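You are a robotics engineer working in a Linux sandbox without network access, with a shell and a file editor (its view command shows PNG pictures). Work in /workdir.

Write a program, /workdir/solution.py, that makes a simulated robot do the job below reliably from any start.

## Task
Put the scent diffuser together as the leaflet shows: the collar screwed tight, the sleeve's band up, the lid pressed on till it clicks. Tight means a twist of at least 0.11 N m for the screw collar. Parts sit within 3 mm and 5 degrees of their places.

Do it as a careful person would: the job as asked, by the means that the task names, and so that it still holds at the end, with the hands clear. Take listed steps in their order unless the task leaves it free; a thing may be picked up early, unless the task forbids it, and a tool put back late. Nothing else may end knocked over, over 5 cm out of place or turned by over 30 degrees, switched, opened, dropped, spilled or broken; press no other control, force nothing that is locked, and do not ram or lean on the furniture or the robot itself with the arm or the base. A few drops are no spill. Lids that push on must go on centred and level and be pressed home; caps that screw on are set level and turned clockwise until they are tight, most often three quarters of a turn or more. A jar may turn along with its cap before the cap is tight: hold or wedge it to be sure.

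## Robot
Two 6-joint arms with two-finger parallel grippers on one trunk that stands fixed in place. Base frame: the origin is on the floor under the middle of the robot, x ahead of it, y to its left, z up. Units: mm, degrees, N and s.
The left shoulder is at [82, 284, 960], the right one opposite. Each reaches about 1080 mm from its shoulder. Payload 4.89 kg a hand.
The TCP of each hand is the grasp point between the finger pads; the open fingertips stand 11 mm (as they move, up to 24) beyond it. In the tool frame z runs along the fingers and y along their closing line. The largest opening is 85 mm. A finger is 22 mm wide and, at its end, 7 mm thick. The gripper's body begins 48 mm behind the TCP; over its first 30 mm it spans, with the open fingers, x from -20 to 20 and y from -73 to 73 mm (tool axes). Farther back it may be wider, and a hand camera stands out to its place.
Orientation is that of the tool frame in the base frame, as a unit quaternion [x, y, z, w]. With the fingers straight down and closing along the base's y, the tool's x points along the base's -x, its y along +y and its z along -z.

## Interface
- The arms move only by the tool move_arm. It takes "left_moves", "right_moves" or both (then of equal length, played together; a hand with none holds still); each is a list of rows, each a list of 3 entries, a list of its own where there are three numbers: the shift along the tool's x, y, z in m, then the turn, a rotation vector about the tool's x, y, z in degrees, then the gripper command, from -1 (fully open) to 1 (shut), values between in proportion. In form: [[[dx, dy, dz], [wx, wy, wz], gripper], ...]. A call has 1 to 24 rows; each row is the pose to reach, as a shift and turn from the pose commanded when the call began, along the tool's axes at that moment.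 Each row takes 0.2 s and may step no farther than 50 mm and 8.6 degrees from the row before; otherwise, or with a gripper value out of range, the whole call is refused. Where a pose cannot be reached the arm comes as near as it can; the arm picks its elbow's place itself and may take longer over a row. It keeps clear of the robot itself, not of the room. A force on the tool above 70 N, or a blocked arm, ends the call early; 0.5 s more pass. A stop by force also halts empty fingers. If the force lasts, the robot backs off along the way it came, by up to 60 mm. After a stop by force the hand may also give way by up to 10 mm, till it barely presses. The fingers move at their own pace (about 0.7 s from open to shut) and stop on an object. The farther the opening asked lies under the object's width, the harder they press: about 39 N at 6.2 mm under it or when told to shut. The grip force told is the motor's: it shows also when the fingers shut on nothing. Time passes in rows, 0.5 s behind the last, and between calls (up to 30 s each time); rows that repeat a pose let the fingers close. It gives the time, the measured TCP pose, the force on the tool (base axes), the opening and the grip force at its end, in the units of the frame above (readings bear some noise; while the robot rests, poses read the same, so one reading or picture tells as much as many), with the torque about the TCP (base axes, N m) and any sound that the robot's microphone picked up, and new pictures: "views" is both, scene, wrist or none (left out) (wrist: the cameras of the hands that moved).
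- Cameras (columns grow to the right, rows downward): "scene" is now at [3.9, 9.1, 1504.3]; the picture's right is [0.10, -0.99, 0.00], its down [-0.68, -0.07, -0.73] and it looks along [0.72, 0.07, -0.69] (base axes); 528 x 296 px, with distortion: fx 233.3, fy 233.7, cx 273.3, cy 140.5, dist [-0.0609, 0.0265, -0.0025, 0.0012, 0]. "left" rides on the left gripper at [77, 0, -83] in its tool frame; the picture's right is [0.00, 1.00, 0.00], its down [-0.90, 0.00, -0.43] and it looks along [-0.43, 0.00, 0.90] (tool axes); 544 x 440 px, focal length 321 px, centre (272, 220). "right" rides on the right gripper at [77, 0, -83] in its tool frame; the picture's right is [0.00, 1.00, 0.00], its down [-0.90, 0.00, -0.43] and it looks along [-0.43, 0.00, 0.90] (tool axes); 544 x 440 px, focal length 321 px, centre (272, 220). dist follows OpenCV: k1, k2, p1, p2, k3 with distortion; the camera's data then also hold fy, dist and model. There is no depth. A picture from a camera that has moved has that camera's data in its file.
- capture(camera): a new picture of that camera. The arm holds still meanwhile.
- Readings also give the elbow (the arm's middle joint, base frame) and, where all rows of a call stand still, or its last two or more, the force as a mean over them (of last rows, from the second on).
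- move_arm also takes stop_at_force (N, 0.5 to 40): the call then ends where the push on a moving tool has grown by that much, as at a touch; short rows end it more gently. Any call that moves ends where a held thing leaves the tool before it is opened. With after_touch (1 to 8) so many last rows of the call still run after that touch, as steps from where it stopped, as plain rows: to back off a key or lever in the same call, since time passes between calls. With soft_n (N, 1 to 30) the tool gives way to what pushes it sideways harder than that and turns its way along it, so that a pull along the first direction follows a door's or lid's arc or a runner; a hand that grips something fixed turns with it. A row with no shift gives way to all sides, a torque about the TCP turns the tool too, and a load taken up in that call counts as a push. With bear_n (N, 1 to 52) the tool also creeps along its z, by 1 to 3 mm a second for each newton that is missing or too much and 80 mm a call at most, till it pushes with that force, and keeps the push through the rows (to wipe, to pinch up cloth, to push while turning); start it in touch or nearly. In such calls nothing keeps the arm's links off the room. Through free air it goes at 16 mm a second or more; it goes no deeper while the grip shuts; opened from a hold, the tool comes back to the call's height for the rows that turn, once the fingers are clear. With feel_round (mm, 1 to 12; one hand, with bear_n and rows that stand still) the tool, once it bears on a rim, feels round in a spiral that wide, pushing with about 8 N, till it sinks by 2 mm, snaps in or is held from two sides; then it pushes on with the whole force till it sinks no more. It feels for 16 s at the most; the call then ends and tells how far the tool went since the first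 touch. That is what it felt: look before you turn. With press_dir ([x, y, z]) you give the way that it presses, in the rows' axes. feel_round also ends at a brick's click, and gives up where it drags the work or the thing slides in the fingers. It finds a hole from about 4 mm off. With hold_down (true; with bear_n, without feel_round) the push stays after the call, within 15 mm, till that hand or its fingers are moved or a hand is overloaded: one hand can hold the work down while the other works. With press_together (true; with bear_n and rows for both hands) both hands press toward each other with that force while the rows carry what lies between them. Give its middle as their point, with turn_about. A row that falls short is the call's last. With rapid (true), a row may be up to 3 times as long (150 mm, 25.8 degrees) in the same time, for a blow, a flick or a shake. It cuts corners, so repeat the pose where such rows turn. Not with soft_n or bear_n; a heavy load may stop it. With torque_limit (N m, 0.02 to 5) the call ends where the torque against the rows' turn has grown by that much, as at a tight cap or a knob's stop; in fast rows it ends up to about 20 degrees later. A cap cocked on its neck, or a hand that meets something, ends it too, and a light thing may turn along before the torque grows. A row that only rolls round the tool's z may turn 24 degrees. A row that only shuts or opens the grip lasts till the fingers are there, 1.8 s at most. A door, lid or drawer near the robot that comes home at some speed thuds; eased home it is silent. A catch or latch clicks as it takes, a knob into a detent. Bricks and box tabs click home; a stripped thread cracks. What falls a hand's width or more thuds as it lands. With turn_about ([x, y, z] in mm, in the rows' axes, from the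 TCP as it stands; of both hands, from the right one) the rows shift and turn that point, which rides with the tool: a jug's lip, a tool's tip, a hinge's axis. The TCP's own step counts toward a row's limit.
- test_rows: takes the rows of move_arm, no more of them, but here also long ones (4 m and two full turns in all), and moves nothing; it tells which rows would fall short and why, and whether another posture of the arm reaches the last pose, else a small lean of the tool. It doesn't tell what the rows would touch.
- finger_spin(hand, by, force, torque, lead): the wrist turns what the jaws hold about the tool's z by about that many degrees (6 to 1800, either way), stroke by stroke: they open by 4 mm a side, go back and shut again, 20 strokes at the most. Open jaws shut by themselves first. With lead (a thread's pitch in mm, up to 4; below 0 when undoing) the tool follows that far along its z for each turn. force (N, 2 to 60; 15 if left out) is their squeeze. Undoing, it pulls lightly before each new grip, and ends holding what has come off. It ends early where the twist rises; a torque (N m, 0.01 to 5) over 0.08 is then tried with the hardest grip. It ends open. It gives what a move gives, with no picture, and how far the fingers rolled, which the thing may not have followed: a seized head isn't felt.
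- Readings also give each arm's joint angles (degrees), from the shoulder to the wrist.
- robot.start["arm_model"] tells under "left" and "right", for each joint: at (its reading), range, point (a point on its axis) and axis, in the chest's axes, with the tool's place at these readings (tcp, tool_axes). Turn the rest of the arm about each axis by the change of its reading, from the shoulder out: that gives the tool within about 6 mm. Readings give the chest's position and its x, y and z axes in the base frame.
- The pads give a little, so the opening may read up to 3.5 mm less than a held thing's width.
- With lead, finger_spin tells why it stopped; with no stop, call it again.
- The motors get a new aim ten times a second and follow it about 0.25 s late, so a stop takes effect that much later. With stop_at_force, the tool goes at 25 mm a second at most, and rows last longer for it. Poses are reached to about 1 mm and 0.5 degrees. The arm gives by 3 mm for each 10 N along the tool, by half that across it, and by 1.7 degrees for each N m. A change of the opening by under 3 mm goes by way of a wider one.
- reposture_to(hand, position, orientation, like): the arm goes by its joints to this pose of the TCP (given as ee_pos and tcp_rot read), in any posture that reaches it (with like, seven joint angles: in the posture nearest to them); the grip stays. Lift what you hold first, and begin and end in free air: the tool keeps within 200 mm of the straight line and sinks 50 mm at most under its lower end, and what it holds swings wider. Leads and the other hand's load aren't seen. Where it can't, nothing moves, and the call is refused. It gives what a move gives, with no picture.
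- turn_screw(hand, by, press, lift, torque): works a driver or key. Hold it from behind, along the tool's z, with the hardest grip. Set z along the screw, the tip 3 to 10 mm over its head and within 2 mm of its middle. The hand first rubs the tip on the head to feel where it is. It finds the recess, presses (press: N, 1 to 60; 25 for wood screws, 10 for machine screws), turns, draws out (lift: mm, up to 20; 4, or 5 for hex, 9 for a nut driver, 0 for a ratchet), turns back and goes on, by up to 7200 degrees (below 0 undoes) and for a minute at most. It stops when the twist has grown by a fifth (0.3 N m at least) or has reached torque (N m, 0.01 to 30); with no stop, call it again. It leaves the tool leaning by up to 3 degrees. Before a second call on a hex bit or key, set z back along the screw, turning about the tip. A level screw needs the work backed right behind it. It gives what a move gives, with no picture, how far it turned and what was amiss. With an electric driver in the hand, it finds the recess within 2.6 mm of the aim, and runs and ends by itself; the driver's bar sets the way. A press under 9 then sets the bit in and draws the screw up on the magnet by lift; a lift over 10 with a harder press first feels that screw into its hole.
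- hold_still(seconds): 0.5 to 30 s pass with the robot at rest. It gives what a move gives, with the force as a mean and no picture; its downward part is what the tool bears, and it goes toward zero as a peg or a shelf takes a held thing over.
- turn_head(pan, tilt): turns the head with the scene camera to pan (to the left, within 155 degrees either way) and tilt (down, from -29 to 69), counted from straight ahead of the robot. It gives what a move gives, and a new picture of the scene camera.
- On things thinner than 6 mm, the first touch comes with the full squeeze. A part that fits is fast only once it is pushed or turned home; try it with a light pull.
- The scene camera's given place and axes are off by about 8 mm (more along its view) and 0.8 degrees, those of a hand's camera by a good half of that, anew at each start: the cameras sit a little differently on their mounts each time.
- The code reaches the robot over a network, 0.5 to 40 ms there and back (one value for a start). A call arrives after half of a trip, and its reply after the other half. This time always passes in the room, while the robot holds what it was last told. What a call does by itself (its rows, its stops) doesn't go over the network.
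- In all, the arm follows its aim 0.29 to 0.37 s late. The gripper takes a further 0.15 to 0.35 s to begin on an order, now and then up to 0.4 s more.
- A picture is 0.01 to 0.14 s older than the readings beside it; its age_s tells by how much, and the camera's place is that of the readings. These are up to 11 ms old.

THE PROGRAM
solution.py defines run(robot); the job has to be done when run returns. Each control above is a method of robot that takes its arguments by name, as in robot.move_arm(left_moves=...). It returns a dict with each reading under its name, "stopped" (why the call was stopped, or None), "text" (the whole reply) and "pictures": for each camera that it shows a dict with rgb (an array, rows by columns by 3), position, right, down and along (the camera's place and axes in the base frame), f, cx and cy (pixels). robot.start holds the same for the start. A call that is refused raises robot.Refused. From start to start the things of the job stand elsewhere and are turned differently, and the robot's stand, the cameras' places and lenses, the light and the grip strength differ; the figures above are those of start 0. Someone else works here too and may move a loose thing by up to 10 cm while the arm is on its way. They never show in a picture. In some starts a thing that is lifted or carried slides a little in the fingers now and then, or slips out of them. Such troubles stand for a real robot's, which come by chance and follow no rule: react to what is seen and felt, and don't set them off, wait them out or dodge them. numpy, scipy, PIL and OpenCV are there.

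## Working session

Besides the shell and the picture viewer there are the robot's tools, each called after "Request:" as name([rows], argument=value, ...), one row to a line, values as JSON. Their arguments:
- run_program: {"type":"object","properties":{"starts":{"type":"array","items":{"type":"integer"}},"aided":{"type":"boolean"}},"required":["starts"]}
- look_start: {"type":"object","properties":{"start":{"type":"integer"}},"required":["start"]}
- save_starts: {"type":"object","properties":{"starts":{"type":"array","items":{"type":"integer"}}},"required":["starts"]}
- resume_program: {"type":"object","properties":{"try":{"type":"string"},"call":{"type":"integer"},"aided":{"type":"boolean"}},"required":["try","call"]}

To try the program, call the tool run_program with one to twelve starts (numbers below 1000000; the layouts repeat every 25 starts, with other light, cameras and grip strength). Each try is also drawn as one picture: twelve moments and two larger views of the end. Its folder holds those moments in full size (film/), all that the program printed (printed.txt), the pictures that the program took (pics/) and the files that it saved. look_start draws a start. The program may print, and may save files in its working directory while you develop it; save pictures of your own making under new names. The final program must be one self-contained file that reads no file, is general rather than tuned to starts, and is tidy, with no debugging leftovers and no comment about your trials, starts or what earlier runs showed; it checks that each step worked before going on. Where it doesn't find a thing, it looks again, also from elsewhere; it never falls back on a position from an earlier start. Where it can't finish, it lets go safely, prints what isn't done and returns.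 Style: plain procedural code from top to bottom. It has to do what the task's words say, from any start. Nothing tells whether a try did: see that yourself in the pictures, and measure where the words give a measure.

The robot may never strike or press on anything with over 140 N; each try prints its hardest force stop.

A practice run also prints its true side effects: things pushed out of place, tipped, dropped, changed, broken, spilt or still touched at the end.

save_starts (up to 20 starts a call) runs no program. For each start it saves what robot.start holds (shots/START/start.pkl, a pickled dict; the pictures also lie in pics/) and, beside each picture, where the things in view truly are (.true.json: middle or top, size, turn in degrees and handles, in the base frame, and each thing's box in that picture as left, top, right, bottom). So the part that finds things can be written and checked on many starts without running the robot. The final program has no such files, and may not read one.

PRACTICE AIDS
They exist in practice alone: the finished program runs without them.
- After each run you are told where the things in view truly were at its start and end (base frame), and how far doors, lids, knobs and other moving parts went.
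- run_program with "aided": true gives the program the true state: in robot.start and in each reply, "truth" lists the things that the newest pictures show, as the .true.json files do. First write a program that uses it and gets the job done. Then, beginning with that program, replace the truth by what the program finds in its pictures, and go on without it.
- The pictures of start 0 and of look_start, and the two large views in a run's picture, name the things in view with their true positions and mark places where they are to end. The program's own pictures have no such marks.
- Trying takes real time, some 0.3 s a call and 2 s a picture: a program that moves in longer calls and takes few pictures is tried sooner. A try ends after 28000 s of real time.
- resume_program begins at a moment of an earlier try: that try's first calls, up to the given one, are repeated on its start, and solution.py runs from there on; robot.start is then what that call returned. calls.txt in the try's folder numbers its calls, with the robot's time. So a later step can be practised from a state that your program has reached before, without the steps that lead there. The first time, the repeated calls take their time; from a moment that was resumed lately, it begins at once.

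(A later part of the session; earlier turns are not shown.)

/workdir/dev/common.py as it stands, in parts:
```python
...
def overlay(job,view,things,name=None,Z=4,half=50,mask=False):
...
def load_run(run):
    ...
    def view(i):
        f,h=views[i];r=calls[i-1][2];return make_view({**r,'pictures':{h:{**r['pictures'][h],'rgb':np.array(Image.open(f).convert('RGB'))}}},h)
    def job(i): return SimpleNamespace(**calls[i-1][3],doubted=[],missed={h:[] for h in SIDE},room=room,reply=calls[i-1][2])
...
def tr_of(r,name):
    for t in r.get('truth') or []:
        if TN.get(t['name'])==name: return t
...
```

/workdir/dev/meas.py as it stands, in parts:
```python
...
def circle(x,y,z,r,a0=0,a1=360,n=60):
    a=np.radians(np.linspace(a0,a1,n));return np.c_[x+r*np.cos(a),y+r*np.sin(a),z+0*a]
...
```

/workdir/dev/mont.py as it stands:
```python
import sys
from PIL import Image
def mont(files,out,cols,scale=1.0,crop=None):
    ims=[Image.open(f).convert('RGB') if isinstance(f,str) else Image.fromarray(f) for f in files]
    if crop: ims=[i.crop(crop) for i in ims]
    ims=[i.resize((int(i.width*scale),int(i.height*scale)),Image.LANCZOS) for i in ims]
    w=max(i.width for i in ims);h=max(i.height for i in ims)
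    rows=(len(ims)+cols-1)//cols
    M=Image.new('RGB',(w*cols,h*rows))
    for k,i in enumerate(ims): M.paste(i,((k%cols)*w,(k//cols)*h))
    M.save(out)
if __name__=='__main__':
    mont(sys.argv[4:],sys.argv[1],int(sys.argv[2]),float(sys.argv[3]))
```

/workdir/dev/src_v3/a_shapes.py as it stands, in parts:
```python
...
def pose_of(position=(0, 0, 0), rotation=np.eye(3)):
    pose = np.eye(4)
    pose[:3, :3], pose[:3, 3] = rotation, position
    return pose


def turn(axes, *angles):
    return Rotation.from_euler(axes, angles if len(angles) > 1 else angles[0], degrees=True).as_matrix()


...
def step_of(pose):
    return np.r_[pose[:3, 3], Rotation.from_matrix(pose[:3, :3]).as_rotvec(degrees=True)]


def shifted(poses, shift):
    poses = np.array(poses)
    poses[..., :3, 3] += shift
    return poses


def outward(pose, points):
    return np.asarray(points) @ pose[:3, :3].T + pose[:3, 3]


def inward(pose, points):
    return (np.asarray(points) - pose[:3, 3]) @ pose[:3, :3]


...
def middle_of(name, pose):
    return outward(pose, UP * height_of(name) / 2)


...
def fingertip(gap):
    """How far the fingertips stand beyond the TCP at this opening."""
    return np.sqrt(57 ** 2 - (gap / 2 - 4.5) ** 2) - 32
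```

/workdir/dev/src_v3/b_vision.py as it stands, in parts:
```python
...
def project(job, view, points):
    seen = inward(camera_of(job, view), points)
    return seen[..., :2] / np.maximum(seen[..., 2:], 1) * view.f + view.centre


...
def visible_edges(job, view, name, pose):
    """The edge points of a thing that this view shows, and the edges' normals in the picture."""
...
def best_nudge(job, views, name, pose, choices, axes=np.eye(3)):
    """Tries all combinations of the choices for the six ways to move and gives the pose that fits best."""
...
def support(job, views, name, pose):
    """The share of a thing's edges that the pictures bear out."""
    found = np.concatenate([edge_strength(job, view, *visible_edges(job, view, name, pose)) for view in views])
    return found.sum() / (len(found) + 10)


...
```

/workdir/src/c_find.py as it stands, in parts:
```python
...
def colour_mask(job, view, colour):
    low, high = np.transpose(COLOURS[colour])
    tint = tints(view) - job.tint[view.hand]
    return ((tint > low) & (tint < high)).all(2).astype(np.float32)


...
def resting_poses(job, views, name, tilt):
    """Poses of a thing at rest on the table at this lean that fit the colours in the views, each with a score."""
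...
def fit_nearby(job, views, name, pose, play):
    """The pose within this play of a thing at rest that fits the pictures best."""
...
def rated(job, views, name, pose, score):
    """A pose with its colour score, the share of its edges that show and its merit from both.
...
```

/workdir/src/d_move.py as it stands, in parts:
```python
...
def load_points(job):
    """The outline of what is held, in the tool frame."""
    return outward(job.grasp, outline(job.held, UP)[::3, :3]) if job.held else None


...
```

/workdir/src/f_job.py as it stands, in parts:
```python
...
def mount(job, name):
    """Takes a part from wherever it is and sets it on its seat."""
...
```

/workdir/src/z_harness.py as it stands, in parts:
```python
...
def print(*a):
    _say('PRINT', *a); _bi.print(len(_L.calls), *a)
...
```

Request:
run_program(starts=[72,73,74,75,76,77,78,79,80,81,82,83], aided=true)

```text
start 72: the program ran to its end; ended at 606 s after 299 calls; force stops 0; side effects: none; picture: runs/028_start72/film.png
truly, at the start (base frame, mm): diffuser base middle [783.0, -54.0, 759.0], turned -116.0 degrees; square flask middle [848.0, -143.0, 773.0], turned -144.0 degrees; mist nozzle middle [958.0, -97.0, 782.0], turned 100.0 degrees; diffuser sleeve middle [722.0, 64.0, 787.0], turned 134.0 degrees; screw collar middle [818.0, 55.0, 747.0], turned 173.0 degrees; diffuser lid middle [766.0, -267.0, 754.0], turned -53.0 degrees; face cloth middle [619.0, -495.0, 853.0], its own corners [[622.0, -316.0, 853.0], [447.0, -485.0, 854.0], [616.0, -664.0, 853.0], [790.0, -495.0, 854.0]], 100% lying open; folded teal t-shirt middle [974.0, 160.0, 771.0], turned -134.0 degrees; folded teal t-shirt middle [975.0, 163.0, 750.0], turned -136.0 degrees; small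 spray bottle middle [803.0, -634.0, 962.0], turned -135.0 degrees
truly, at the end (base frame, mm): diffuser base middle [784.0, -53.0, 759.0], turned -117.0 degrees; square flask middle [784.0, -53.0, 783.0], turned -118.0 degrees; diffuser sleeve middle [784.0, -53.0, 817.0], turned 134.0 degrees; screw collar middle [784.0, -53.0, 814.0], turned 133.0 degrees; diffuser lid middle [784.0, -53.0, 873.0], turned -71.0 degrees; face cloth middle [619.0, -495.0, 853.0], its own corners [[622.0, -316.0, 853.0], [447.0, -485.0, 854.0], [616.0, -664.0, 853.0], [790.0, -495.0, 854.0]], 100% lying open
299 The diffuser is put together.

start 73: the program ran to its end; ended at 848 s after 365 calls; force stops 0; side effects: none; picture: runs/028_start73/film.png
truly, at the start (base frame, mm): diffuser base middle [633.0, -218.0, 759.0], turned 129.0 degrees; square flask middle [815.0, -174.0, 773.0], turned 137.0 degrees; mist nozzle middle [878.0, -116.0, 782.0], turned 137.0 degrees; diffuser sleeve middle [784.0, -258.0, 787.0], turned -177.0 degrees; screw collar middle [739.0, -52.0, 747.0], turned 159.0 degrees; diffuser lid middle [581.0, -119.0, 754.0], turned -35.0 degrees; face cloth middle [549.0, -565.0, 853.0], its own corners [[551.0, -387.0, 853.0], [376.0, -556.0, 854.0], [545.0, -734.0, 853.0], [720.0, -566.0, 854.0]], 100% lying open; small spray bottle middle [733.0, -704.0, 962.0], turned -135.0 degrees; folded teal t-shirt middle [904.0, 89.0, 771.0], turned -134.0 degrees; folded teal t-shirt middle [905.0, 93.0, 750.0], turned -136.0 degrees
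truly, at the end (base frame, mm): diffuser base middle [685.0, -77.0, 759.0], turned 136.0 degrees; diffuser sleeve middle [685.0, -77.0, 817.0], turned -158.0 degrees; diffuser lid middle [685.0, -77.0, 873.0], turned 16.0 degrees; face cloth middle [549.0, -565.0, 853.0], its own corners [[551.0, -387.0, 853.0], [376.0, -556.0, 854.0], [545.0, -734.0, 853.0], [720.0, -566.0, 854.0]], 100% lying open; small spray bottle middle [733.0, -704.0, 962.0], turned -135.0 degrees
282 Setback: the lid does not go in
286 Setback: the lid is no longer between the fingers
365 The diffuser is put together.

start 74: the program ran to its end; ended at 659 s after 294 calls; force stops 0; side effects: none; picture: runs/028_start74/film.png
truly, at the start (base frame, mm): diffuser base middle [689.0, -100.0, 759.0], turned -20.0 degrees; square flask middle [681.0, 109.0, 773.0], turned -1.0 degrees; mist nozzle middle [915.0, -101.0, 782.0], turned 148.0 degrees; diffuser sleeve middle [755.0, 74.0, 787.0], turned 40.0 degrees; screw collar middle [792.0, -147.0, 747.0], turned -115.0 degrees; diffuser lid middle [590.0, 19.0, 754.0], turned 76.0 degrees; face cloth middle [549.0, -495.0, 853.0], its own corners [[551.0, -316.0, 853.0], [376.0, -485.0, 854.0], [545.0, -664.0, 853.0], [720.0, -495.0, 854.0]], 100% lying open; small spray bottle middle [733.0, -634.0, 962.0], turned -135.0 degrees; folded teal t-shirt middle [904.0, 160.0, 771.0], turned -134.0 degrees; folded teal t-shirt middle [905.0, 163.0, 750.0], turned -136.0 degrees; drying block middle [915.0, -101.0, 765.0], turned -122.0 degrees
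truly, at the end (base frame, mm): diffuser base middle [686.0, -99.0, 759.0], turned -18.0 degrees; square flask middle [686.0, -99.0, 783.0], turned -19.0 degrees; diffuser sleeve middle [687.0, -100.0, 817.0], turned 20.0 degrees; screw collar middle [686.0, -99.0, 814.0], turned -128.0 degrees; diffuser lid middle [687.0, -100.0, 873.0], turned 4.0 degrees; face cloth middle [549.0, -495.0, 853.0], its own corners [[551.0, -316.0, 853.0], [376.0, -485.0, 854.0], [545.0, -664.0, 853.0], [720.0, -495.0, 854.0]], 100% lying open; small spray bottle trigger middle [754.0, -612.0, 1030.0], turned to -0.0 degrees (shut 0.0, open 20.0); small spray bottle middle [733.0, -634.0, 962.0], turned -135.0 degrees
truly, parts that move: small spray bottle trigger turns from 0 (shut) to 20 (open) degrees: -0 at the start, -0 to -0 on the way, -0 at the end
237 Setback: the lid is no longer between the fingers
294 The diffuser is put together.

start 75: the program ran to its end; ended at 962 s after 454 calls; force stops 0; side effects: none; picture: runs/028_start75/film.png
truly, at the start (base frame, mm): diffuser base middle [885.0, 2.0, 759.0], turned 48.0 degrees; square flask middle [773.0, 101.0, 773.0], turned 160.0 degrees; diffuser sleeve middle [826.0, -103.0, 787.0], turned -132.0 degrees; screw collar middle [770.0, 181.0, 747.0], turned 95.0 degrees; diffuser lid middle [710.0, -5.0, 754.0], turned -131.0 degrees; face cloth middle [655.0, -389.0, 853.0], its own corners [[657.0, -210.0, 853.0], [482.0, -379.0, 854.0], [651.0, -557.0, 853.0], [826.0, -389.0, 854.0]], 100% lying open; small spray bottle middle [839.0, -528.0, 962.0], turned -135.0 degrees; drying block middle [896.0, 148.0, 765.0], turned -107.0 degrees; folded teal t-shirt middle [1010.0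, 266.0, 771.0], turned -134.0 degrees; folded teal t-shirt middle [1011.0, 269.0, 750.0], turned -136.0 degrees
truly, at the end (base frame, mm): diffuser base middle [885.0, 2.0, 759.0], turned 48.0 degrees; diffuser sleeve middle [885.0, 2.0, 817.0], turned -134.0 degrees; diffuser lid middle [885.0, 2.0, 873.0], turned -74.0 degrees; face cloth middle [655.0, -389.0, 853.0], its own corners [[657.0, -210.0, 853.0], [482.0, -379.0, 854.0], [651.0, -557.0, 853.0], [826.0, -389.0, 854.0]], 100% lying open
116 Setback: the collar is no longer between the fingers
132 Setback: the collar lies the other way round
177 Setback: the collar is not where it was
193 Setback: the collar lies the other way round
213 Setback: the collar is not where it was
362 Setback: the sleeve is no longer between the fingers
454 The diffuser is put together.

start 76: the program ran to its end; ended at 836 s after 280 calls; force stops 0; side effects: none; picture: runs/028_start76/film.png
truly, at the start (base frame, mm): diffuser base middle [860.0, -49.0, 759.0], turned -97.0 degrees; square flask middle [728.0, -91.0, 773.0], turned 68.0 degrees; diffuser sleeve middle [934.0, -185.0, 787.0], turned 81.0 degrees; screw collar middle [704.0, 19.0, 747.0], turned -133.0 degrees; diffuser lid middle [784.0, -155.0, 754.0], turned -90.0 degrees; folded teal t-shirt middle [776.0, 252.0, 771.0], turned -89.0 degrees; folded teal t-shirt middle [774.0, 255.0, 750.0], turned -91.0 degrees; drying block middle [859.0, 62.0, 765.0], turned -92.0 degrees; leaflet middle [1043.0, 82.0, 873.0], turned -91.0 degrees
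truly, at the end (base frame, mm): diffuser base middle [860.0, -49.0, 759.0], turned -97.0 degrees; square flask middle [728.0, -91.0, 773.0], turned 68.0 degrees; mist nozzle middle [859.0, 62.0, 782.0], turned 178.0 degrees; diffuser sleeve middle [934.0, -185.0, 787.0], turned 81.0 degrees; screw collar middle [704.0, 19.0, 747.0], turned -133.0 degrees; diffuser lid middle [784.0, -155.0, 754.0], turned -90.0 degrees
143 Setback: the base was not found
276 Setback: the base was not found
280 Not done: find the parts, set the flask in, set the nozzle in, set the collar on, screw the collar tight, set the sleeve on, set the lid on, press the lid home

start 77: the program ran to its end; ended at 716 s after 316 calls; force stops 0; side effects: none; picture: runs/028_start77/film.png
truly, at the start (base frame, mm): diffuser base middle [784.0, -31.0, 759.0], turned -48.0 degrees; square flask middle [692.0, -83.0, 773.0], turned 138.0 degrees; diffuser sleeve middle [805.0, -156.0, 787.0], turned 44.0 degrees; screw collar middle [617.0, 30.0, 747.0], turned 49.0 degrees; diffuser lid middle [686.0, 68.0, 754.0], turned -57.0 degrees; face cloth middle [619.0, -424.0, 853.0], its own corners [[622.0, -246.0, 853.0], [447.0, -414.0, 854.0], [616.0, -593.0, 853.0], [790.0, -424.0, 854.0]], 100% lying open; small spray bottle middle [803.0, -563.0, 962.0], turned -135.0 degrees
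truly, at the end (base frame, mm): diffuser base middle [784.0, -31.0, 759.0], turned -49.0 degrees; square flask middle [784.0, -31.0, 783.0], turned -50.0 degrees; diffuser sleeve middle [784.0, -30.0, 817.0], turned 43.0 degrees; diffuser lid middle [784.0, -30.0, 873.0], turned -64.0 degrees; face cloth middle [619.0, -424.0, 853.0], its own corners [[622.0, -246.0, 853.0], [447.0, -414.0, 854.0], [616.0, -593.0, 853.0], [790.0, -424.0, 854.0]], 100% lying open; small spray bottle middle [803.0, -563.0, 962.0], turned -135.0 degrees
62 Setback: the flask is no longer between the fingers
316 The diffuser is put together.

start 78: the program ran to its end; ended at 849 s after 363 calls; force stops 0; side effects: none; picture: runs/028_start78/film.png
truly, at the start (base frame, mm): diffuser base middle [873.0, 122.0, 759.0], turned -54.0 degrees; square flask middle [840.0, -77.0, 773.0], turned 158.0 degrees; mist nozzle middle [939.0, 12.0, 782.0], turned 159.0 degrees; diffuser sleeve middle [776.0, 20.0, 787.0], turned -7.0 degrees; screw collar middle [753.0, 193.0, 747.0], turned -138.0 degrees; diffuser lid middle [915.0, -108.0, 754.0], turned -117.0 degrees; face cloth middle [655.0, -389.0, 853.0], its own corners [[657.0, -210.0, 853.0], [482.0, -379.0, 854.0], [651.0, -557.0, 853.0], [826.0, -389.0, 854.0]], 100% lying open
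truly, at the end (base frame, mm): diffuser base middle [873.0, 122.0, 759.0], turned -54.0 degrees; mist nozzle middle [873.0, 122.0, 808.0], turned 160.0 degrees; diffuser sleeve middle [873.0, 121.0, 817.0], turned -3.0 degrees; screw collar middle [874.0, 122.0, 814.0], turned -131.0 degrees; diffuser lid middle [873.0, 121.0, 873.0], turned -90.0 degrees; face cloth middle [655.0, -389.0, 853.0], its own corners [[657.0, -210.0, 853.0], [482.0, -379.0, 854.0], [651.0, -557.0, 853.0], [826.0, -389.0, 854.0]], 100% lying open; small spray bottle trigger middle [860.0, -506.0, 1030.0], turned to -0.0 degrees (shut 0.0, open 20.0)
truly, parts that move: small spray bottle trigger turns from 0 (shut) to 20 (open) degrees: -0 at the start, -0 to -0 on the way, -0 at the end
53 Setback: the flask is no longer between the fingers
363 The diffuser is put together.

start 79: the program ran to its end; ended at 600 s after 282 calls; force stops 0; side effects: none; picture: runs/028_start79/film.png
truly, at the start (base frame, mm): diffuser base middle [737.0, -72.0, 759.0], turned -81.0 degrees; square flask middle [712.0, 66.0, 773.0], turned 110.0 degrees; diffuser sleeve middle [865.0, -71.0, 787.0], turned -173.0 degrees; screw collar middle [788.0, 74.0, 747.0], turned -130.0 degrees; diffuser lid middle [864.0, 83.0, 754.0], turned -158.0 degrees; folded teal t-shirt middle [776.0, 252.0, 771.0], turned -89.0 degrees; folded teal t-shirt middle [774.0, 255.0, 750.0], turned -91.0 degrees
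truly, at the end (base frame, mm): diffuser base middle [737.0, -72.0, 759.0], turned -81.0 degrees; diffuser sleeve middle [737.0, -72.0, 817.0], turned -168.0 degrees; diffuser lid middle [737.0, -72.0, 873.0], turned -166.0 degrees
282 The diffuser is put together.

start 80: the program ran to its end; ended at 604 s after 270 calls; force stops 0; side effects: none; picture: runs/028_start80/film.png
truly, at the start (base frame, mm): diffuser base middle [835.0, -115.0, 759.0], turned -123.0 degrees; square flask middle [719.0, -183.0, 773.0], turned -94.0 degrees; diffuser sleeve middle [718.0, 57.0, 787.0], turned 134.0 degrees; screw collar middle [654.0, 24.0, 747.0], turned -7.0 degrees; diffuser lid middle [780.0, -15.0, 754.0], turned -44.0 degrees; face cloth middle [619.0, -495.0, 853.0], its own corners [[622.0, -316.0, 853.0], [447.0, -485.0, 854.0], [616.0, -664.0, 853.0], [790.0, -495.0, 854.0]], 100% lying open; small spray bottle middle [803.0, -634.0, 962.0], turned -135.0 degrees; leaflet middle [1054.0, -253.0, 873.0], turned -136.0 degrees; drying block middle [912.0, -38.0, 765.0], turned -151.0 degrees
truly, at the end (base frame, mm): diffuser base middle [833.0, -115.0, 759.0], turned -122.0 degrees; square flask middle [833.0, -115.0, 783.0], turned -123.0 degrees; mist nozzle middle [832.0, -115.0, 808.0], turned 112.0 degrees; diffuser sleeve middle [833.0, -114.0, 817.0], turned 118.0 degrees; screw collar middle [833.0, -115.0, 814.0], turned -36.0 degrees; diffuser lid middle [833.0, -114.0, 873.0], turned -1.0 degrees; face cloth middle [619.0, -495.0, 853.0], its own corners [[622.0, -316.0, 853.0], [447.0, -485.0, 854.0], [616.0, -664.0, 853.0], [790.0, -495.0, 854.0]], 100% lying open
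270 The diffuser is put together.

start 81: the program ran to its end; ended at 578 s after 273 calls; force stops 0; side effects: none; picture: runs/028_start81/film.png
truly, at the start (base frame, mm): diffuser base middle [858.0, 110.0, 759.0], turned 20.0 degrees; square flask middle [728.0, 186.0, 773.0], turned -85.0 degrees; mist nozzle middle [975.0, 29.0, 782.0], turned 169.0 degrees; diffuser sleeve middle [877.0, -72.0, 787.0], turned -149.0 degrees; screw collar middle [738.0, -57.0, 747.0], turned 51.0 degrees; diffuser lid middle [660.0, 49.0, 754.0], turned -63.0 degrees; face cloth middle [655.0, -389.0, 853.0], its own corners [[657.0, -210.0, 853.0], [482.0, -379.0, 854.0], [651.0, -557.0, 853.0], [826.0, -389.0, 854.0]], 100% lying open; folded teal t-shirt middle [1010.0, 266.0, 771.0], turned -134.0 degrees; folded teal t-shirt middle [1011.0, 269.0, 750.0], turned -136.0 degrees
truly, at the end (base frame, mm): diffuser base middle [858.0, 110.0, 759.0], turned 20.0 degrees; diffuser sleeve middle [857.0, 110.0, 817.0], turned -144.0 degrees; diffuser lid middle [857.0, 110.0, 873.0], turned 26.0 degrees; face cloth middle [655.0, -389.0, 853.0], its own corners [[657.0, -210.0, 853.0], [482.0, -379.0, 854.0], [651.0, -557.0, 853.0], [826.0, -389.0, 854.0]], 100% lying open
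273 The diffuser is put together.

start 82: the program ran to its end; ended at 668 s after 290 calls; force stops 0; side effects: none; picture: runs/028_start82/film.png
truly, at the start (base frame, mm): diffuser base middle [863.0, -70.0, 759.0], turned -46.0 degrees; square flask middle [611.0, 13.0, 773.0], turned -109.0 degrees; mist nozzle middle [900.0, 74.0, 782.0], turned 109.0 degrees; diffuser sleeve middle [734.0, -139.0, 787.0], turned -105.0 degrees; screw collar middle [807.0, 135.0, 747.0], turned 2.0 degrees; diffuser lid middle [770.0, 57.0, 754.0], turned 12.0 degrees; face cloth middle [619.0, -424.0, 853.0], its own corners [[622.0, -246.0, 853.0], [447.0, -414.0, 854.0], [616.0, -593.0, 853.0], [790.0, -424.0, 854.0]], 100% lying open; small spray bottle trigger middle [825.0, -541.0, 1030.0], turned to -0.0 degrees (shut 0.0, open 20.0); small spray bottle middle [803.0, -563.0, 962.0], turned -135.0 degrees; drying block middle [900.0, 74.0, 765.0], turned -161.0 degrees; folded teal t-shirt middle [974.0, 231.0, 771.0], turned -134.0 degrees; folded teal t-shirt middle [975.0, 234.0, 750.0], turned -136.0 degrees
truly, at the end (base frame, mm): diffuser base middle [862.0, -71.0, 759.0], turned -46.0 degrees; square flask middle [862.0, -70.0, 783.0], turned -136.0 degrees; mist nozzle middle [861.0, -71.0, 808.0], turned 100.0 degrees; diffuser sleeve middle [861.0, -71.0, 817.0], turned -117.0 degrees; screw collar middle [862.0, -70.0, 814.0], turned -24.0 degrees; diffuser lid middle [861.0, -71.0, 873.0], turned -1.0 degrees; face cloth middle [619.0, -424.0, 853.0], its own corners [[622.0, -246.0, 853.0], [447.0, -414.0, 854.0], [616.0, -593.0, 853.0], [790.0, -424.0, 854.0]], 100% lying open; small spray bottle trigger middle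 [825.0, -541.0, 1030.0], turned to -0.0 degrees (shut 0.0, open 20.0); small spray bottle middle [803.0, -563.0, 962.0], turned -135.0 degrees
truly, parts that move: small spray bottle trigger turns from 0 (shut) to 20 (open) degrees: -0 at the start, -0 to -0 on the way, -0 at the end
208 Setback: the sleeve is no longer between the fingers
290 The diffuser is put together.

start 83: the program ran to its end; ended at 600 s after 262 calls; force stops 0; side effects: none; picture: runs/028_start83/film.png
truly, at the start (base frame, mm): diffuser base middle [713.0, -109.0, 759.0], turned 60.0 degrees; square flask middle [826.0, 72.0, 773.0], turned 5.0 degrees; mist nozzle middle [922.0, -36.0, 782.0], turned 171.0 degrees; diffuser sleeve middle [785.0, -212.0, 787.0], turned -93.0 degrees; screw collar middle [569.0, -32.0, 747.0], turned 107.0 degrees; diffuser lid middle [614.0, 32.0, 754.0], turned 47.0 degrees; face cloth middle [584.0, -459.0, 853.0], its own corners [[586.0, -281.0, 853.0], [411.0, -450.0, 854.0], [580.0, -628.0, 853.0], [755.0, -460.0, 854.0]], 100% lying open; small spray bottle trigger middle [790.0, -577.0, 1030.0], turned to -0.0 degrees (shut 0.0, open 20.0); small spray bottle middle [768.0, -598.0, 962.0], turned -135.0 degrees; leaflet middle [1018.0, -219.0, 873.0], turned -136.0 degrees
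truly, at the end (base frame, mm): diffuser base middle [712.0, -105.0, 759.0], turned 61.0 degrees; square flask middle [712.0, -105.0, 783.0], turned -29.0 degrees; diffuser sleeve middle [712.0, -105.0, 817.0], turned -77.0 degrees; screw collar middle [712.0, -105.0, 814.0], turned 40.0 degrees; diffuser lid middle [712.0, -105.0, 873.0], turned -38.0 degrees; face cloth middle [584.0, -459.0, 853.0], its own corners [[586.0, -281.0, 853.0], [411.0, -450.0, 854.0], [580.0, -628.0, 853.0], [755.0, -460.0, 854.0]], 100% lying open; small spray bottle trigger middle [790.0, -577.0, 1030.0], turned to -0.0 degrees (shut 0.0, open 20.0); small spray bottle middle [768.0, -598.0, 962.0], turned -135.0 degrees
truly, parts that move: small spray bottle trigger turns from 0 (shut) to 20 (open) degrees: -0 at the start, -0 to -0 on the way, -0 at the end
262 The diffuser is put together.
```

```bash
cd /workdir && grep -v "None None" runs/028_start76/log.txt | head -14 | cut -c1-200; echo; awk '$1>=225 && $1<=320' runs/028_start73/log.txt | cut -c1-175 | head -50; grep "TRUTH base" runs/028_start73/log.txt | cut -c1-120
```

```text
 15    24 table_height 741.15 
 31    54 table_height 741.15 
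 31    54 search base None False (4s)
 31    54 search block [-1.1 -0.6 -0.8] lean 0.0/0 yaw 0.7 0.67 (3s)
 31    54 search sleeve None False (26s)
 31    54 search flask [-0.1 -1.4  0.7] lean 0.0/0 yaw 1.1 0.76 (2s)
 31    54 search collar [-1.  -1.1  0.5] lean 0.0/0 0.91 (2s)
 31    54 search lid [-1.1 -1.3 -1.7] lean 180.0/0 0.57 (50s)
 31    54 search nozzle [-2.1 -0.7  0.5] lean 0.0/0 0.75 
 44   106 search base None False (3s)
 44   106 search sleeve None False (15s)
 58   152 search base None False (3s)
 58   152 search sleeve None False (15s)
 69   192 search base None False (3s)

227   517 measure base [-3.1  0.9 -0.9] lean 0.0/0 yaw 16.8 0.61 
231   525 measure lid [-0.9 -1.8  2.6] lean 0.0/0 0.72 
233   530 measure lid [-0.9 -1.5  3.1] lean 0.0/0 0.70 
236   538 pick_up lid [ 0.5 -1.5  2.1] lean 0.2/0 gap 55.3 
239   544 follow_slide lid True [-2.7  2.9 10.8] lean 0.2/1 0.47 
241   547 follow_slide lid False [-3.   3.4 10.3] lean 0.3/0 0.48 
241   547 measure base [-4.   1.  -0.9] lean 0.0/0 yaw 16.8 0.68 
247   554 follow_slide lid False [-3.   2.7 10.1] lean 0.5/0 0.59 
251   559    call left [633.4, -220.6, 889.8] F [1.7, 0.8, -1.5] T [0.09, -0.07, 0.02] gap 55.3 snap the force on the tool changed by 
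252   561    call left [633.4, -220.7, 889.8] F [1.3, 3.1, 6.6] T [0.22, -0.24, -0.05] gap 55.3   {'bear_n': 7}
253   578    call left [632.6, -220.6, 889.1] F [2.7, 1.6, 6.6] T [0.08, -0.14, 0.16] gap 55.3   {'bear_n': 7, 'feel_round': 3}
254   580 !! TRUTH sleeve moved [-3. -2. 17.] to [630.0, -220.0, 834.0] tilt 0 -> 0 down 
255   581 !! TRUTH sleeve moved [2. 0. 4.] to [632.0, -220.0, 838.0] tilt 0 -> 0 down 
256   581 follow_slide lid False [-2.2  2.8  9.9] lean 0.2/0 0.54 
256   581 measure base [-3.2  1.7 -0.9] lean 0.0/0 yaw 16.8 0.69 
261   588 !! TRUTH sleeve moved [  0.   1. -20.] to [632.0, -219.0, 818.0] tilt 0 -> 1 down 
262   589 follow_slide lid False [-2.4  2.8  9.7] lean 0.3/0 0.47 
267   594    call left [633.7, -220.5, 889.0] F [0.2, 0.2, 0.5] T [-0.04, 0.0, 0.03] gap 55.3  the force on the tool changed by 
268   596    call left [633.7, -220.4, 889.0] F [-0.6, 0.7, 4.8] T [0.0, 0.1, 0.0] gap 55.3   {'bear_n': 7}
269   613    call left [632.5, -221.0, 889.0] F [2.7, 2.5, 5.7] T [0.15, -0.2, 0.0] gap 55.3   {'bear_n': 7, 'feel_round': 3}
270   615 !! TRUTH sleeve moved [-1. -2. 16.] to [631.0, -221.0, 834.0] tilt 1 -> 1 down 
271   616 !! TRUTH sleeve moved [2. 1. 5.] to [633.0, -220.0, 839.0] tilt 1 -> 1 down 
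272   617 follow_slide lid False [-2.3  2.7  9.8] lean 0.5/1 0.53 
272   617 measure base [-3.4  0.7 -0.9] lean 0.0/0 yaw 16.8 0.68 
273   620 !! TRUTH sleeve moved [-5. 17. 18.] to [628.0, -203.0, 857.0] tilt 1 -> 5 down 
275   624 !! TRUTH sleeve moved [-13. -14.  -1.] to [615.0, -217.0, 856.0] tilt 5 -> 5 down 
276   625 measure base None 0.44 
277   628 !! TRUTH sleeve moved [ 19.  -3. -18.] to [634.0, -220.0, 838.0] tilt 5 -> 2 down 
278   629 follow_slide lid False [-3.3  1.9  9.6] lean 0.2/2 0.53 
279   630 !! TRUTH sleeve moved [  0.   1. -13.] to [634.0, -219.0, 825.0] tilt 2 -> 2 down 
279   630    call left [633.7, -219.8, 896.3] F [-0.5, 0.0, -0.6] T [-0.01, -0.03, 0.02] gap 55.3  the force on the tool changed by 
280   631 follow_slide lid False [-3.4  2.   9.6] lean 0.2/1 0.52 
281   633    call left [633.8, -219.9, 896.2] F [-1.5, 0.7, 5.0] T [0.09, 0.0, 0.0] gap 55.3   {'bear_n': 7}
282   650    call left [632.9, -219.6, 895.8] F [-0.3, 1.7, 5.7] T [0.05, -0.02, -0.02] gap 55.3   {'bear_n': 7, 'feel_round': 3}
282   650 PRINT Setback: the lid does not go in
283   652 !! TRUTH sleeve moved [-1. -1. 12.] to [633.0, -220.0, 837.0] tilt 2 -> 2 down 
284   653 !! TRUTH sleeve moved [0. 0. 4.] to [633.0, -220.0, 841.0] tilt 2 -> 2 down 
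285   656 !! TRUTH base moved [ 48. 135.   0.] to [681.0, -83.0, 759.0] tilt 0 -> 0 down 
285   656 !! TRUTH flask moved [ 49. 136.   1.] to [682.0, -82.0, 784.0] tilt 0 -> 5 down 
285   656 !! TRUTH nozzle moved [ 50. 138.   1.] to [682.0, -80.0, 809.0] tilt 0 -> 5 down 
285   656 !! TRUTH sleeve moved [ 47. 149.  -1.] to [680.0, -71.0, 840.0] tilt 2 -> 11 down 
286   658 !! TRUTH base moved [4. 6. 0.] to [685.0, -77.0, 759.0] tilt 0 -> 0 down 
286   658 !! TRUTH flask moved [3. 7. 1.] to [685.0, -75.0, 785.0] tilt 5 -> 5 down 
286   658 !! TRUTH nozzle moved [3. 6. 1.] to [685.0, -74.0, 810.0] tilt 5 -> 5 down 
286   658 !! TRUTH sleeve moved [  3.   2. -10.] to [683.0, -69.0, 830.0] tilt 11 -> 8 down 
286   658 !! TRUTH lid slid [ -1.3   0.7 -28.1] to [677.0, -63.0, 885.0] tilt 0 -> 8 down [0.01 0.02 1.  ]
286   658    call left [676.9, -63.6, 873.5] F [-1.2, -0.6, -0.3] T [-0.15, 0.06, -0.01] gap 55.9  the held thing left the tool; th 
286   658 PRINT Setback: the lid is no longer between the fingers
287   660 !! TRUTH flask moved [-1. -2. -2.] to [684.0, -77.0, 783.0] tilt 5 -> 0 down 
287   660 !! TRUTH nozzle moved [-1. -4. -2.] to [684.0, -78.0, 808.0] tilt 5 -> 0 down 
285   656 !! TRUTH base moved [ 48. 135.   0.] to [681.0, -83.0, 759.0] tilt 0 -> 0 down 
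286   658 !! TRUTH base moved [4. 6. 0.] to [685.0, -77.0, 759.0] tilt 0 -> 0 down 
```

```bash
cd /workdir && cat > /tmp/a.py <<'E'
exec(open('dev/common.py').read())
R=load_run('028_start76');T=pose_of([860,-49,740],turn('z',-97));ims=[]
idx=sorted(R.views)[:10];job=R.job(idx[-1]+1);job.things={};job.room=0*job.room
V=[R.view(i) for i in idx];print(job.table,{h:t.round(2) for h,t in job.tint.items()},{h:step_of(m) for h,m in job.mount.items()})
print('true support',support(job,V,'base',fit_nearby(job,V,'base',T,3)))
for sc,p in resting_poses(job,V,'base',0):
    f=rated(job,V,'base',fit_nearby(job,V,'base',p,9),sc)
    print('  ',(middle_of('base',p)-middle_of('base',T)).round(),'%.2f'%sc,(middle_of('base',f.pose)-middle_of('base',T)).round(),'%.2f'%f.share)
for v in (V[1],V[7]):
    im=overlay(job,v,{'base':T},Z=1);m=colour_mask(job,v,'wood')[::-1,::-1];im[m>0]=im[m>0]*.7+[0,60,0];ims.append(im)
Image.fromarray(np.hstack(ims)).save('/tmp/o.png')
E
python3 /tmp/a.py
```

```text
741.15 {'left': array([ 0.1 ,  0.2 , -0.1 ,  4.55], dtype=float32), 'right': array([ 0.06,  0.18, -0.11,  4.63], dtype=float32)} {'left': array([-4.07,  3.47, -2.3 , -0.39,  0.11,  0.06]), 'right': array([ 0.15, -0.13, -7.93, -0.08,  0.14,  0.19])}
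true support 0.8089093315229176
   [  0. 125.   1.] 0.28 [ 10. 122.   1.] 0.23
   [116.  93.   1.] 0.23 [126.  84.   1.] 0.39
   [-104. -107.    1.] 0.21 [ -95. -107.    1.] 0.23
```

View /tmp/o.png

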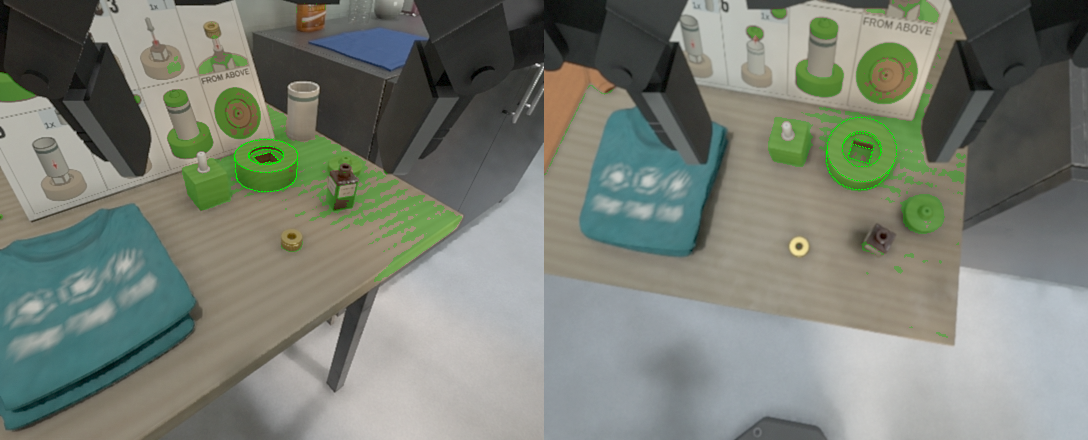

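```bash
cd /workdir && grep -E "TRUTH (lid|sleeve|flask|collar|nozzle) slid" runs/028*/log.txt | cut -c10-130 | head -20; cat > /tmp/a.py <<'E'
exec(open('dev/common.py').read())
R=load_run('028_start73');ims=[];name='lid'
job=R.job(238);view=R.view(239);view.load=load_points(job)
t=tr_of(R.calls[238][2],name);old=view.tool@job.grasp;T=shifted(old,t['centre']-middle_of(name,old));print(t,step_of(job.grasp),inward(view.tool,T[:3,3])-job.grasp[:3,3],view.gap)
axes=view.tool[:3,:3];wide, near, across = np.arange(-18, 18.1, 1), np.arange(-2, 2.1, 0.5), [-0.8, 0, 0.8]
T2=best_nudge(job,[view],name,T,[near,near,near,[0],[0],[0]],axes)
new=view.tool@R.job(241).grasp
for p in (old,new,T,T2): print((p-T)[:3,3].round(1),round(support(job,[view],name,p),2),len(visible_edges(job,view,name,p)[0]))
for p in (new,T2): ims.append(overlay(job,view,{name:p},name,Z=2,half=130))
Image.fromarray(np.hstack(ims)).save('/tmp/o.png')
E
python3 /tmp/a.py
```

```text
start73/log.txt:286   658 !! TRUTH lid slid [ -1.3   0.7 -28.1] to [677.0, -63.0, 885.0] tilt 0 -> 8 down [0.01 0.02 1.  
start75/log.txt:116   261 !! TRUTH collar slid [ 47.4  64.7 114.6] to [835.0, 96.0, 754.0] tilt 0 -> 90 down [ 0.17 -0.  
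start75/log.txt:399   850 !! TRUTH sleeve slid [ 2.4 -0.5  4. ] to [884.0, 1.0, 825.0] tilt 0 -> 0 down [ 0.26 -0.    0.9
start77/log.txt: 62   161 !! TRUTH flask slid [101.9  35.6  79.6] to [668.0, -83.0, 756.0] tilt 0 -> 90 down [-0. -0.  1.
start78/log.txt:203   488 !! TRUTH collar slid [ 0.1 -0.4  3.2] to [871.0, 121.0, 870.0] tilt 0 -> 0 down [ 0.01 -0.    1
start78/log.txt:312   734 !! TRUTH sleeve slid [-0.8  0.8  4.2] to [873.0, 122.0, 825.0] tilt 0 -> 0 down [ 0. -0.  1.]
start80/log.txt:121   291 !! TRUTH collar slid [ 1.4 -0.7  2.2] to [831.0, -116.0, 870.0] tilt 0 -> 1 down [ 0.18 -0.    
start80/log.txt:223   516 !! TRUTH sleeve slid [1.  0.  2.5] to [832.0, -114.0, 827.0] tilt 0 -> 0 down [ 0. -0.  1.]
{'name': 'diffuser lid', 'centre': [630.0, -216.0, 900.0], 'size': [56.0, 56.0, 29.0], 'yaw': 5.0, 'tilt': 1, 'foot_top_z': [886.0, 915.0]} [   0.27   -0.     28.88   -0.   -179.92   -0.  ] [0.79 0.15 3.02] 55.3
[ 0.4 -0.7  3. ] 0.27 182
[-2.7  2.9 10.8] 0.47 167
[0. 0. 0.] 0.28 188
[-0.8 -0.7  1.5] 0.36 187
```

View /tmp/o.png

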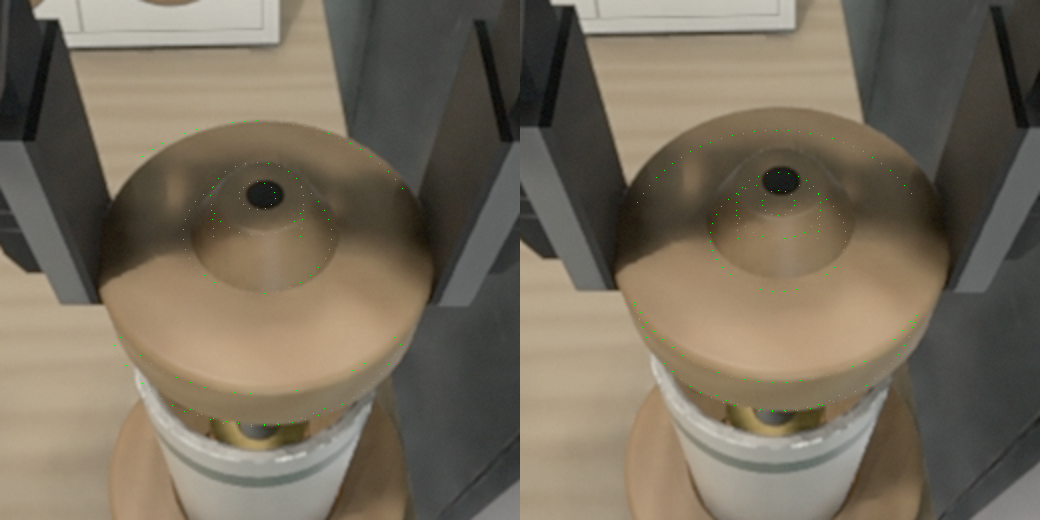

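```bash
cd /workdir && awk '$1<70' runs/028_start73/log.txt | cut -c1-230 | head -22; for d in runs/028*; do grep -h "calibrate_on" $d/log.txt | sed 's/^.*calibrate_on_parts//' | cut -c1-150; done
```

```text
 11    21 table_height 741.9000000000001 
 23    47 table_height 739.9000000000001 
 23    47 search base [-4.2 -1.7 -0.4] lean 0.0/0 yaw -0.6 0.64 (5s)
 23    47 search block [ 0.3 -2.7 -1.2] lean 0.0/0 yaw -0.1 0.61 (3s)
 23    47 search sleeve [ 1.  -7.8  3. ] lean 0.0/0 0.73 (5s)
 23    47 search flask [-0.9 -3.8 -0.4] lean 0.0/0 yaw -1.3 0.73 (5s)
 23    47 search collar [-1.4 -2.2  3.2] lean 0.0/0 0.86 (3s)
 23    47 search lid [-4.3 -0.6  0.1] lean 0.0/0 0.63 (48s)
 23    47 search nozzle [ 0.7 -2.1  2.2] lean 0.0/0 0.64 (18s)
 31    93 calibrate_on_parts right [-2.82  0.87 -1.08  0.41  0.13 -0.3 ] ba[-1.8 -1.  -1.1] bl[-1.  -0.8 -0.8] sl[ 1.1 -4.6  0.3] fl[-0.9 -1.3 -0.8] co[-1.1 -0.2 -0.3] li[-2.2 -0.4  0. ] no[-1.1 -0.5  0.6] 
 41   117 calibrate_on_parts left [ 1.21  2.31  3.13  0.42 -0.54  0.19] ba[-1.6 -1.3 -0.9] bl[ 1.2 -4.   1.8] sl[-1.1 -3.9  2.4] fl[-2.8 -2.4  1. ] co[-1.1 -2.4  2.3] li[-1.9  0.5  0.3] no[-0.  -2.3  3.1] 
 41   117 plan_mounting flask ('right', 33, 45, 0) 
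 46   132 measure base [-1.4 -0.1 -1.1] lean 0.0/0 yaw -0.3 0.81 
 50   141 measure flask [-1.2 -0.2 -0.4] lean 0.0/0 yaw 0.8 0.87 
 52   146 measure flask [-1.3 -0.2 -0.2] lean 0.0/0 yaw 1.2 0.88 
 59   157 pick_up flask [-0.8 -0.8 -0.2] lean 0.0/0 yaw -0.5 gap 31.7 
 62   164 follow_slide flask False [-0.3 -0.4 -0. ] lean 0.1/0 yaw -0.5 0.55 
 62   164 measure base [-1.5 -0.4 -1.1] lean 0.0/0 yaw 0.2 0.78 
 67   170 follow_slide flask False [-0.7 -0.4 -0.5] lean 0.5/0 yaw -0.4 0.56 
 right [-0.58  2.83 -4.5   0.05  0.2  -0.35] ba[-0.5  0.8 -1.2] bl[-0.4  1.4 -1.2] sl[-1.2  0.9 -0.3] fl[ 2.1 -3.2 -0.2] co[-0.7  0.5 -0.3] li[-0.3  1
 left [ 0.31  0.81  3.03  0.23 -0.03 -0.14] ba[-1.3 -0.4  0.8] bl[ 2.6 -1.6  0. ] sl[-2.   1.   1.1] fl[ 0.6 -3.1  0.5] co[-0.4  0.7  0.7] li[-0.3 -0.
 right [-2.82  0.87 -1.08  0.41  0.13 -0.3 ] ba[-1.8 -1.  -1.1] bl[-1.  -0.8 -0.8] sl[ 1.1 -4.6  0.3] fl[-0.9 -1.3 -0.8] co[-1.1 -0.2 -0.3] li[-2.2 -0
 left [ 1.21  2.31  3.13  0.42 -0.54  0.19] ba[-1.6 -1.3 -0.9] bl[ 1.2 -4.   1.8] sl[-1.1 -3.9  2.4] fl[-2.8 -2.4  1. ] co[-1.1 -2.4  2.3] li[-1.9  0.
 right [ 0.1   3.55  1.05 -0.2   0.52 -0.28] ba[ 1.3 -0.2 -0.9] bl[ 1.2 -1.1 -0.4] sl[ 1.4 -1.   0. ] fl[ 1.3 -0.2 -0.5] co[ 1.3 -0.7  0.2] li[ 1.1 -1
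 left [-0.93  0.02  2.46 -0.04 -0.11 -0.42] ba[0.6 0.9 0.4] bl[ 0.6 -0.   0.7] sl[0.6 0.1 1.4] fl[0.5 0.9 1. ] co[0.5 0.6 1.8] li[ 0.4 -0.1  1.4] no[0
 right [ 1.16  2.67 -7.73  0.04  0.43 -0.65] ba[ 0.1  0.2 -0.7] bl[-0.3 -0.1 -0.2] sl[ 2.  -1.1  3. ] fl[-0.  -0.6 -0.2] co[ 0.  -0.7  0.2] li[ 1.2 -1
 left [-2.96 -4.78  3.74 -0.04 -0.46 -0.11] ba[0.1 0.4 0.2] bl[0.9 0.7 0.4] sl[ 1.  -0.4  1.3] fl[0.9 0.1 0.1] co[1.1 0.7 0.8] li[ 0.9 -0.3  0.5] no[0
 right [ 1.18 -2.6  -2.37  0.21  0.15 -0.15] ba[-0.5 -0.1 -0.9] bl[-0.6 -0.6 -0.3] sl[-1.4  0.1  0.4] fl[-0.7 -0.1 -0.5] co[-0.6  0.5  0.2] li[-0.8 -0
 left [-0.58 -0.43  4.5   0.39  0.03  0.41] ba[-0.6 -0.9 -0.3] bl[-0.1 -1.6 -0.1] sl[-1.4 -1.   0.9] fl[-0.9 -0.3  0.3] co[-0.6 -0.3  0.3] li[-0.7 -1.
 right [ 3.09 -0.4   1.54  0.13  1.07  0.24] ba[ 0.5 -0.2  0.5] sl[-0.2 -0.9  1.5] fl[ 0.1 -1.9 -0.7] co[-1.1  0.9  1.9] li[-0.1 -3.4  0.3] no[-0. -1.
 left [-0.27 -1.27 -2.13  0.27  0.08 -0.24] ba[ 0.3 -0.5  0. ] sl[ 0.4 -0.9  1.2] fl[ 0.4 -0.6  0.4] co[ 0.3 -1.   1. ] li[ 0.2 -1.1  0.9] no[ 0.6 -0.
 right [ 0.45  0.11 -4.99  0.04 -0.02  0.22] ba[-1.1  1.5  0.1] bl[0.1 1.8 0.5] sl[-0.2  0.6  1.5] fl[-1.4  1.5  0.8] co[-0.5  2.   1.6] li[-0.6  1.5 
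 left [ 0.99 -0.45  0.2  -0.47  0.01  0.04] ba[-0.3  0.3  0. ] bl[-0.1  0.8  0.6] sl[ 0.7 -0.3  1. ] fl[-1.1  0.1  0.6] co[-0.1  0.8  1.1] li[-0.3  0.
 right [-3.49 -2.4   8.   -0.05 -0.28 -0.36] ba[ 0.6  1.1 -0.7] bl[ 0.5  1.3 -0.3] sl[0.5 1.  0.4] fl[ 0.4  0.6 -0.3] co[0.3 0.8 0.4] li[0.2 0.9 0.4] 
 left [-0.63  1.68  1.36 -0.04  0.4  -0.65] ba[-0.7  0.5 -0.8] bl[-0.6  0.8 -0.6] sl[-1.   0.1  0.2] fl[-0.2  0.   0.1] co[-1.1 -0.3  0.5] li[-1.2  0.
 right [-1.88 -2.08  2.19 -0.49 -0.15  0.57] ba[-0.6  0.3  0.1] bl[-1.1 -0.7  0. ] sl[-0.8 -0.2  0.7] fl[-0.6  0.2  0.8] co[-1.4  0.1  1. ] li[-0.5  0
 left [-3.32  0.03 -3.92  0.03  0.2  -0.47] ba[-0.1 -0.  -0.4] bl[-0.4 -0.9 -0.4] sl[ 0.1 -0.2  0.4] fl[-0.9  0.4  1.2] co[-0.3 -0.5  0.6] li[ 0.3 -0.
 right [ 2.92 -1.76 -5.59 -0.31  0.63 -0.03] ba[-1.8 -0.6 -2. ] bl[-2.1 -1.1 -1. ] sl[-0.9 -0.7  0.5] fl[-2.  -0.4  0.1] co[-1.7 -0.7 -0.2] li[-1.4 -0
 left [ 1.02  1.3  -2.12  0.43  0.47  0.32] ba[-0.3 -0.6 -0.7] bl[-0.5 -0.7  0.1] sl[ 0.7 -0.9  0.5] fl[-0.7 -1.   0.7] co[-0.5 -0.4  0.7] li[-0.1 -0.
 right [ 3.35 -0.11 -0.81 -0.55 -0.2  -0.31] ba[ 1.2  0.6 -0.6] bl[2.  0.6 0. ] sl[1.6 0.2 0.5] fl[1.3 0.3 0.7] co[1.5 0.3 0.5] li[1.3 0.3 0.5] no[1.8
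 left [1.02 7.34 0.09 0.35 0.12 0.22] ba[0.3 1.  0.3] bl[1.4 1.2 0.9] sl[0.9 0.6 1.5] fl[0.6 1.2 1.1] co[0.6 0.6 1.4] li[0.4 0.8 1. ] no[1.1 1.5 1.8] 
```

```bash
cd /workdir && cat > /tmp/a.py <<'E'
exec(open('dev/common.py').read())
ims=[]
for run,h in (('028_start74','left'),('028_start81','right')):
    R=load_run(run);job=R.job(60);V=[R.view(i) for i in sorted(R.views)[:10] if R.views[i][1]==h]
    v=V[2];im=np.median([w.rgb for w in V],0) if h=='right' else v.rgb
    Z=3;im=(255*(im/255)**.55).astype(np.uint8);o=np.array([40,230]);im=cv2.resize(im[230:440,40:270],None,fx=Z,fy=Z,interpolation=cv2.INTER_CUBIC)
    half,tip=v.gap/2,fingertip(v.gap);print([w.gap for w in V])
    for x in (-11,11):
      for y in (half,half+7):
        for z in (tip,tip-19,tip-38):
            q=((project(job,v,outward(v.tool,[x,-y,z]))-o+.5)*Z-.5).round().astype(int);cv2.circle(im,tuple(q.tolist()),3,(255,0,0) if x>0 else (0,255,0),-1)
    ims.append(im[::-1,::-1])
Image.fromarray(np.hstack(ims)).save('/tmp/o.png')
E
python3 /tmp/a.py
```

```text
[85.1, 85.1, 85.1, 85.1, 85.1]
[85.0, 85.0, 85.0, 85.0, 85.0]
```

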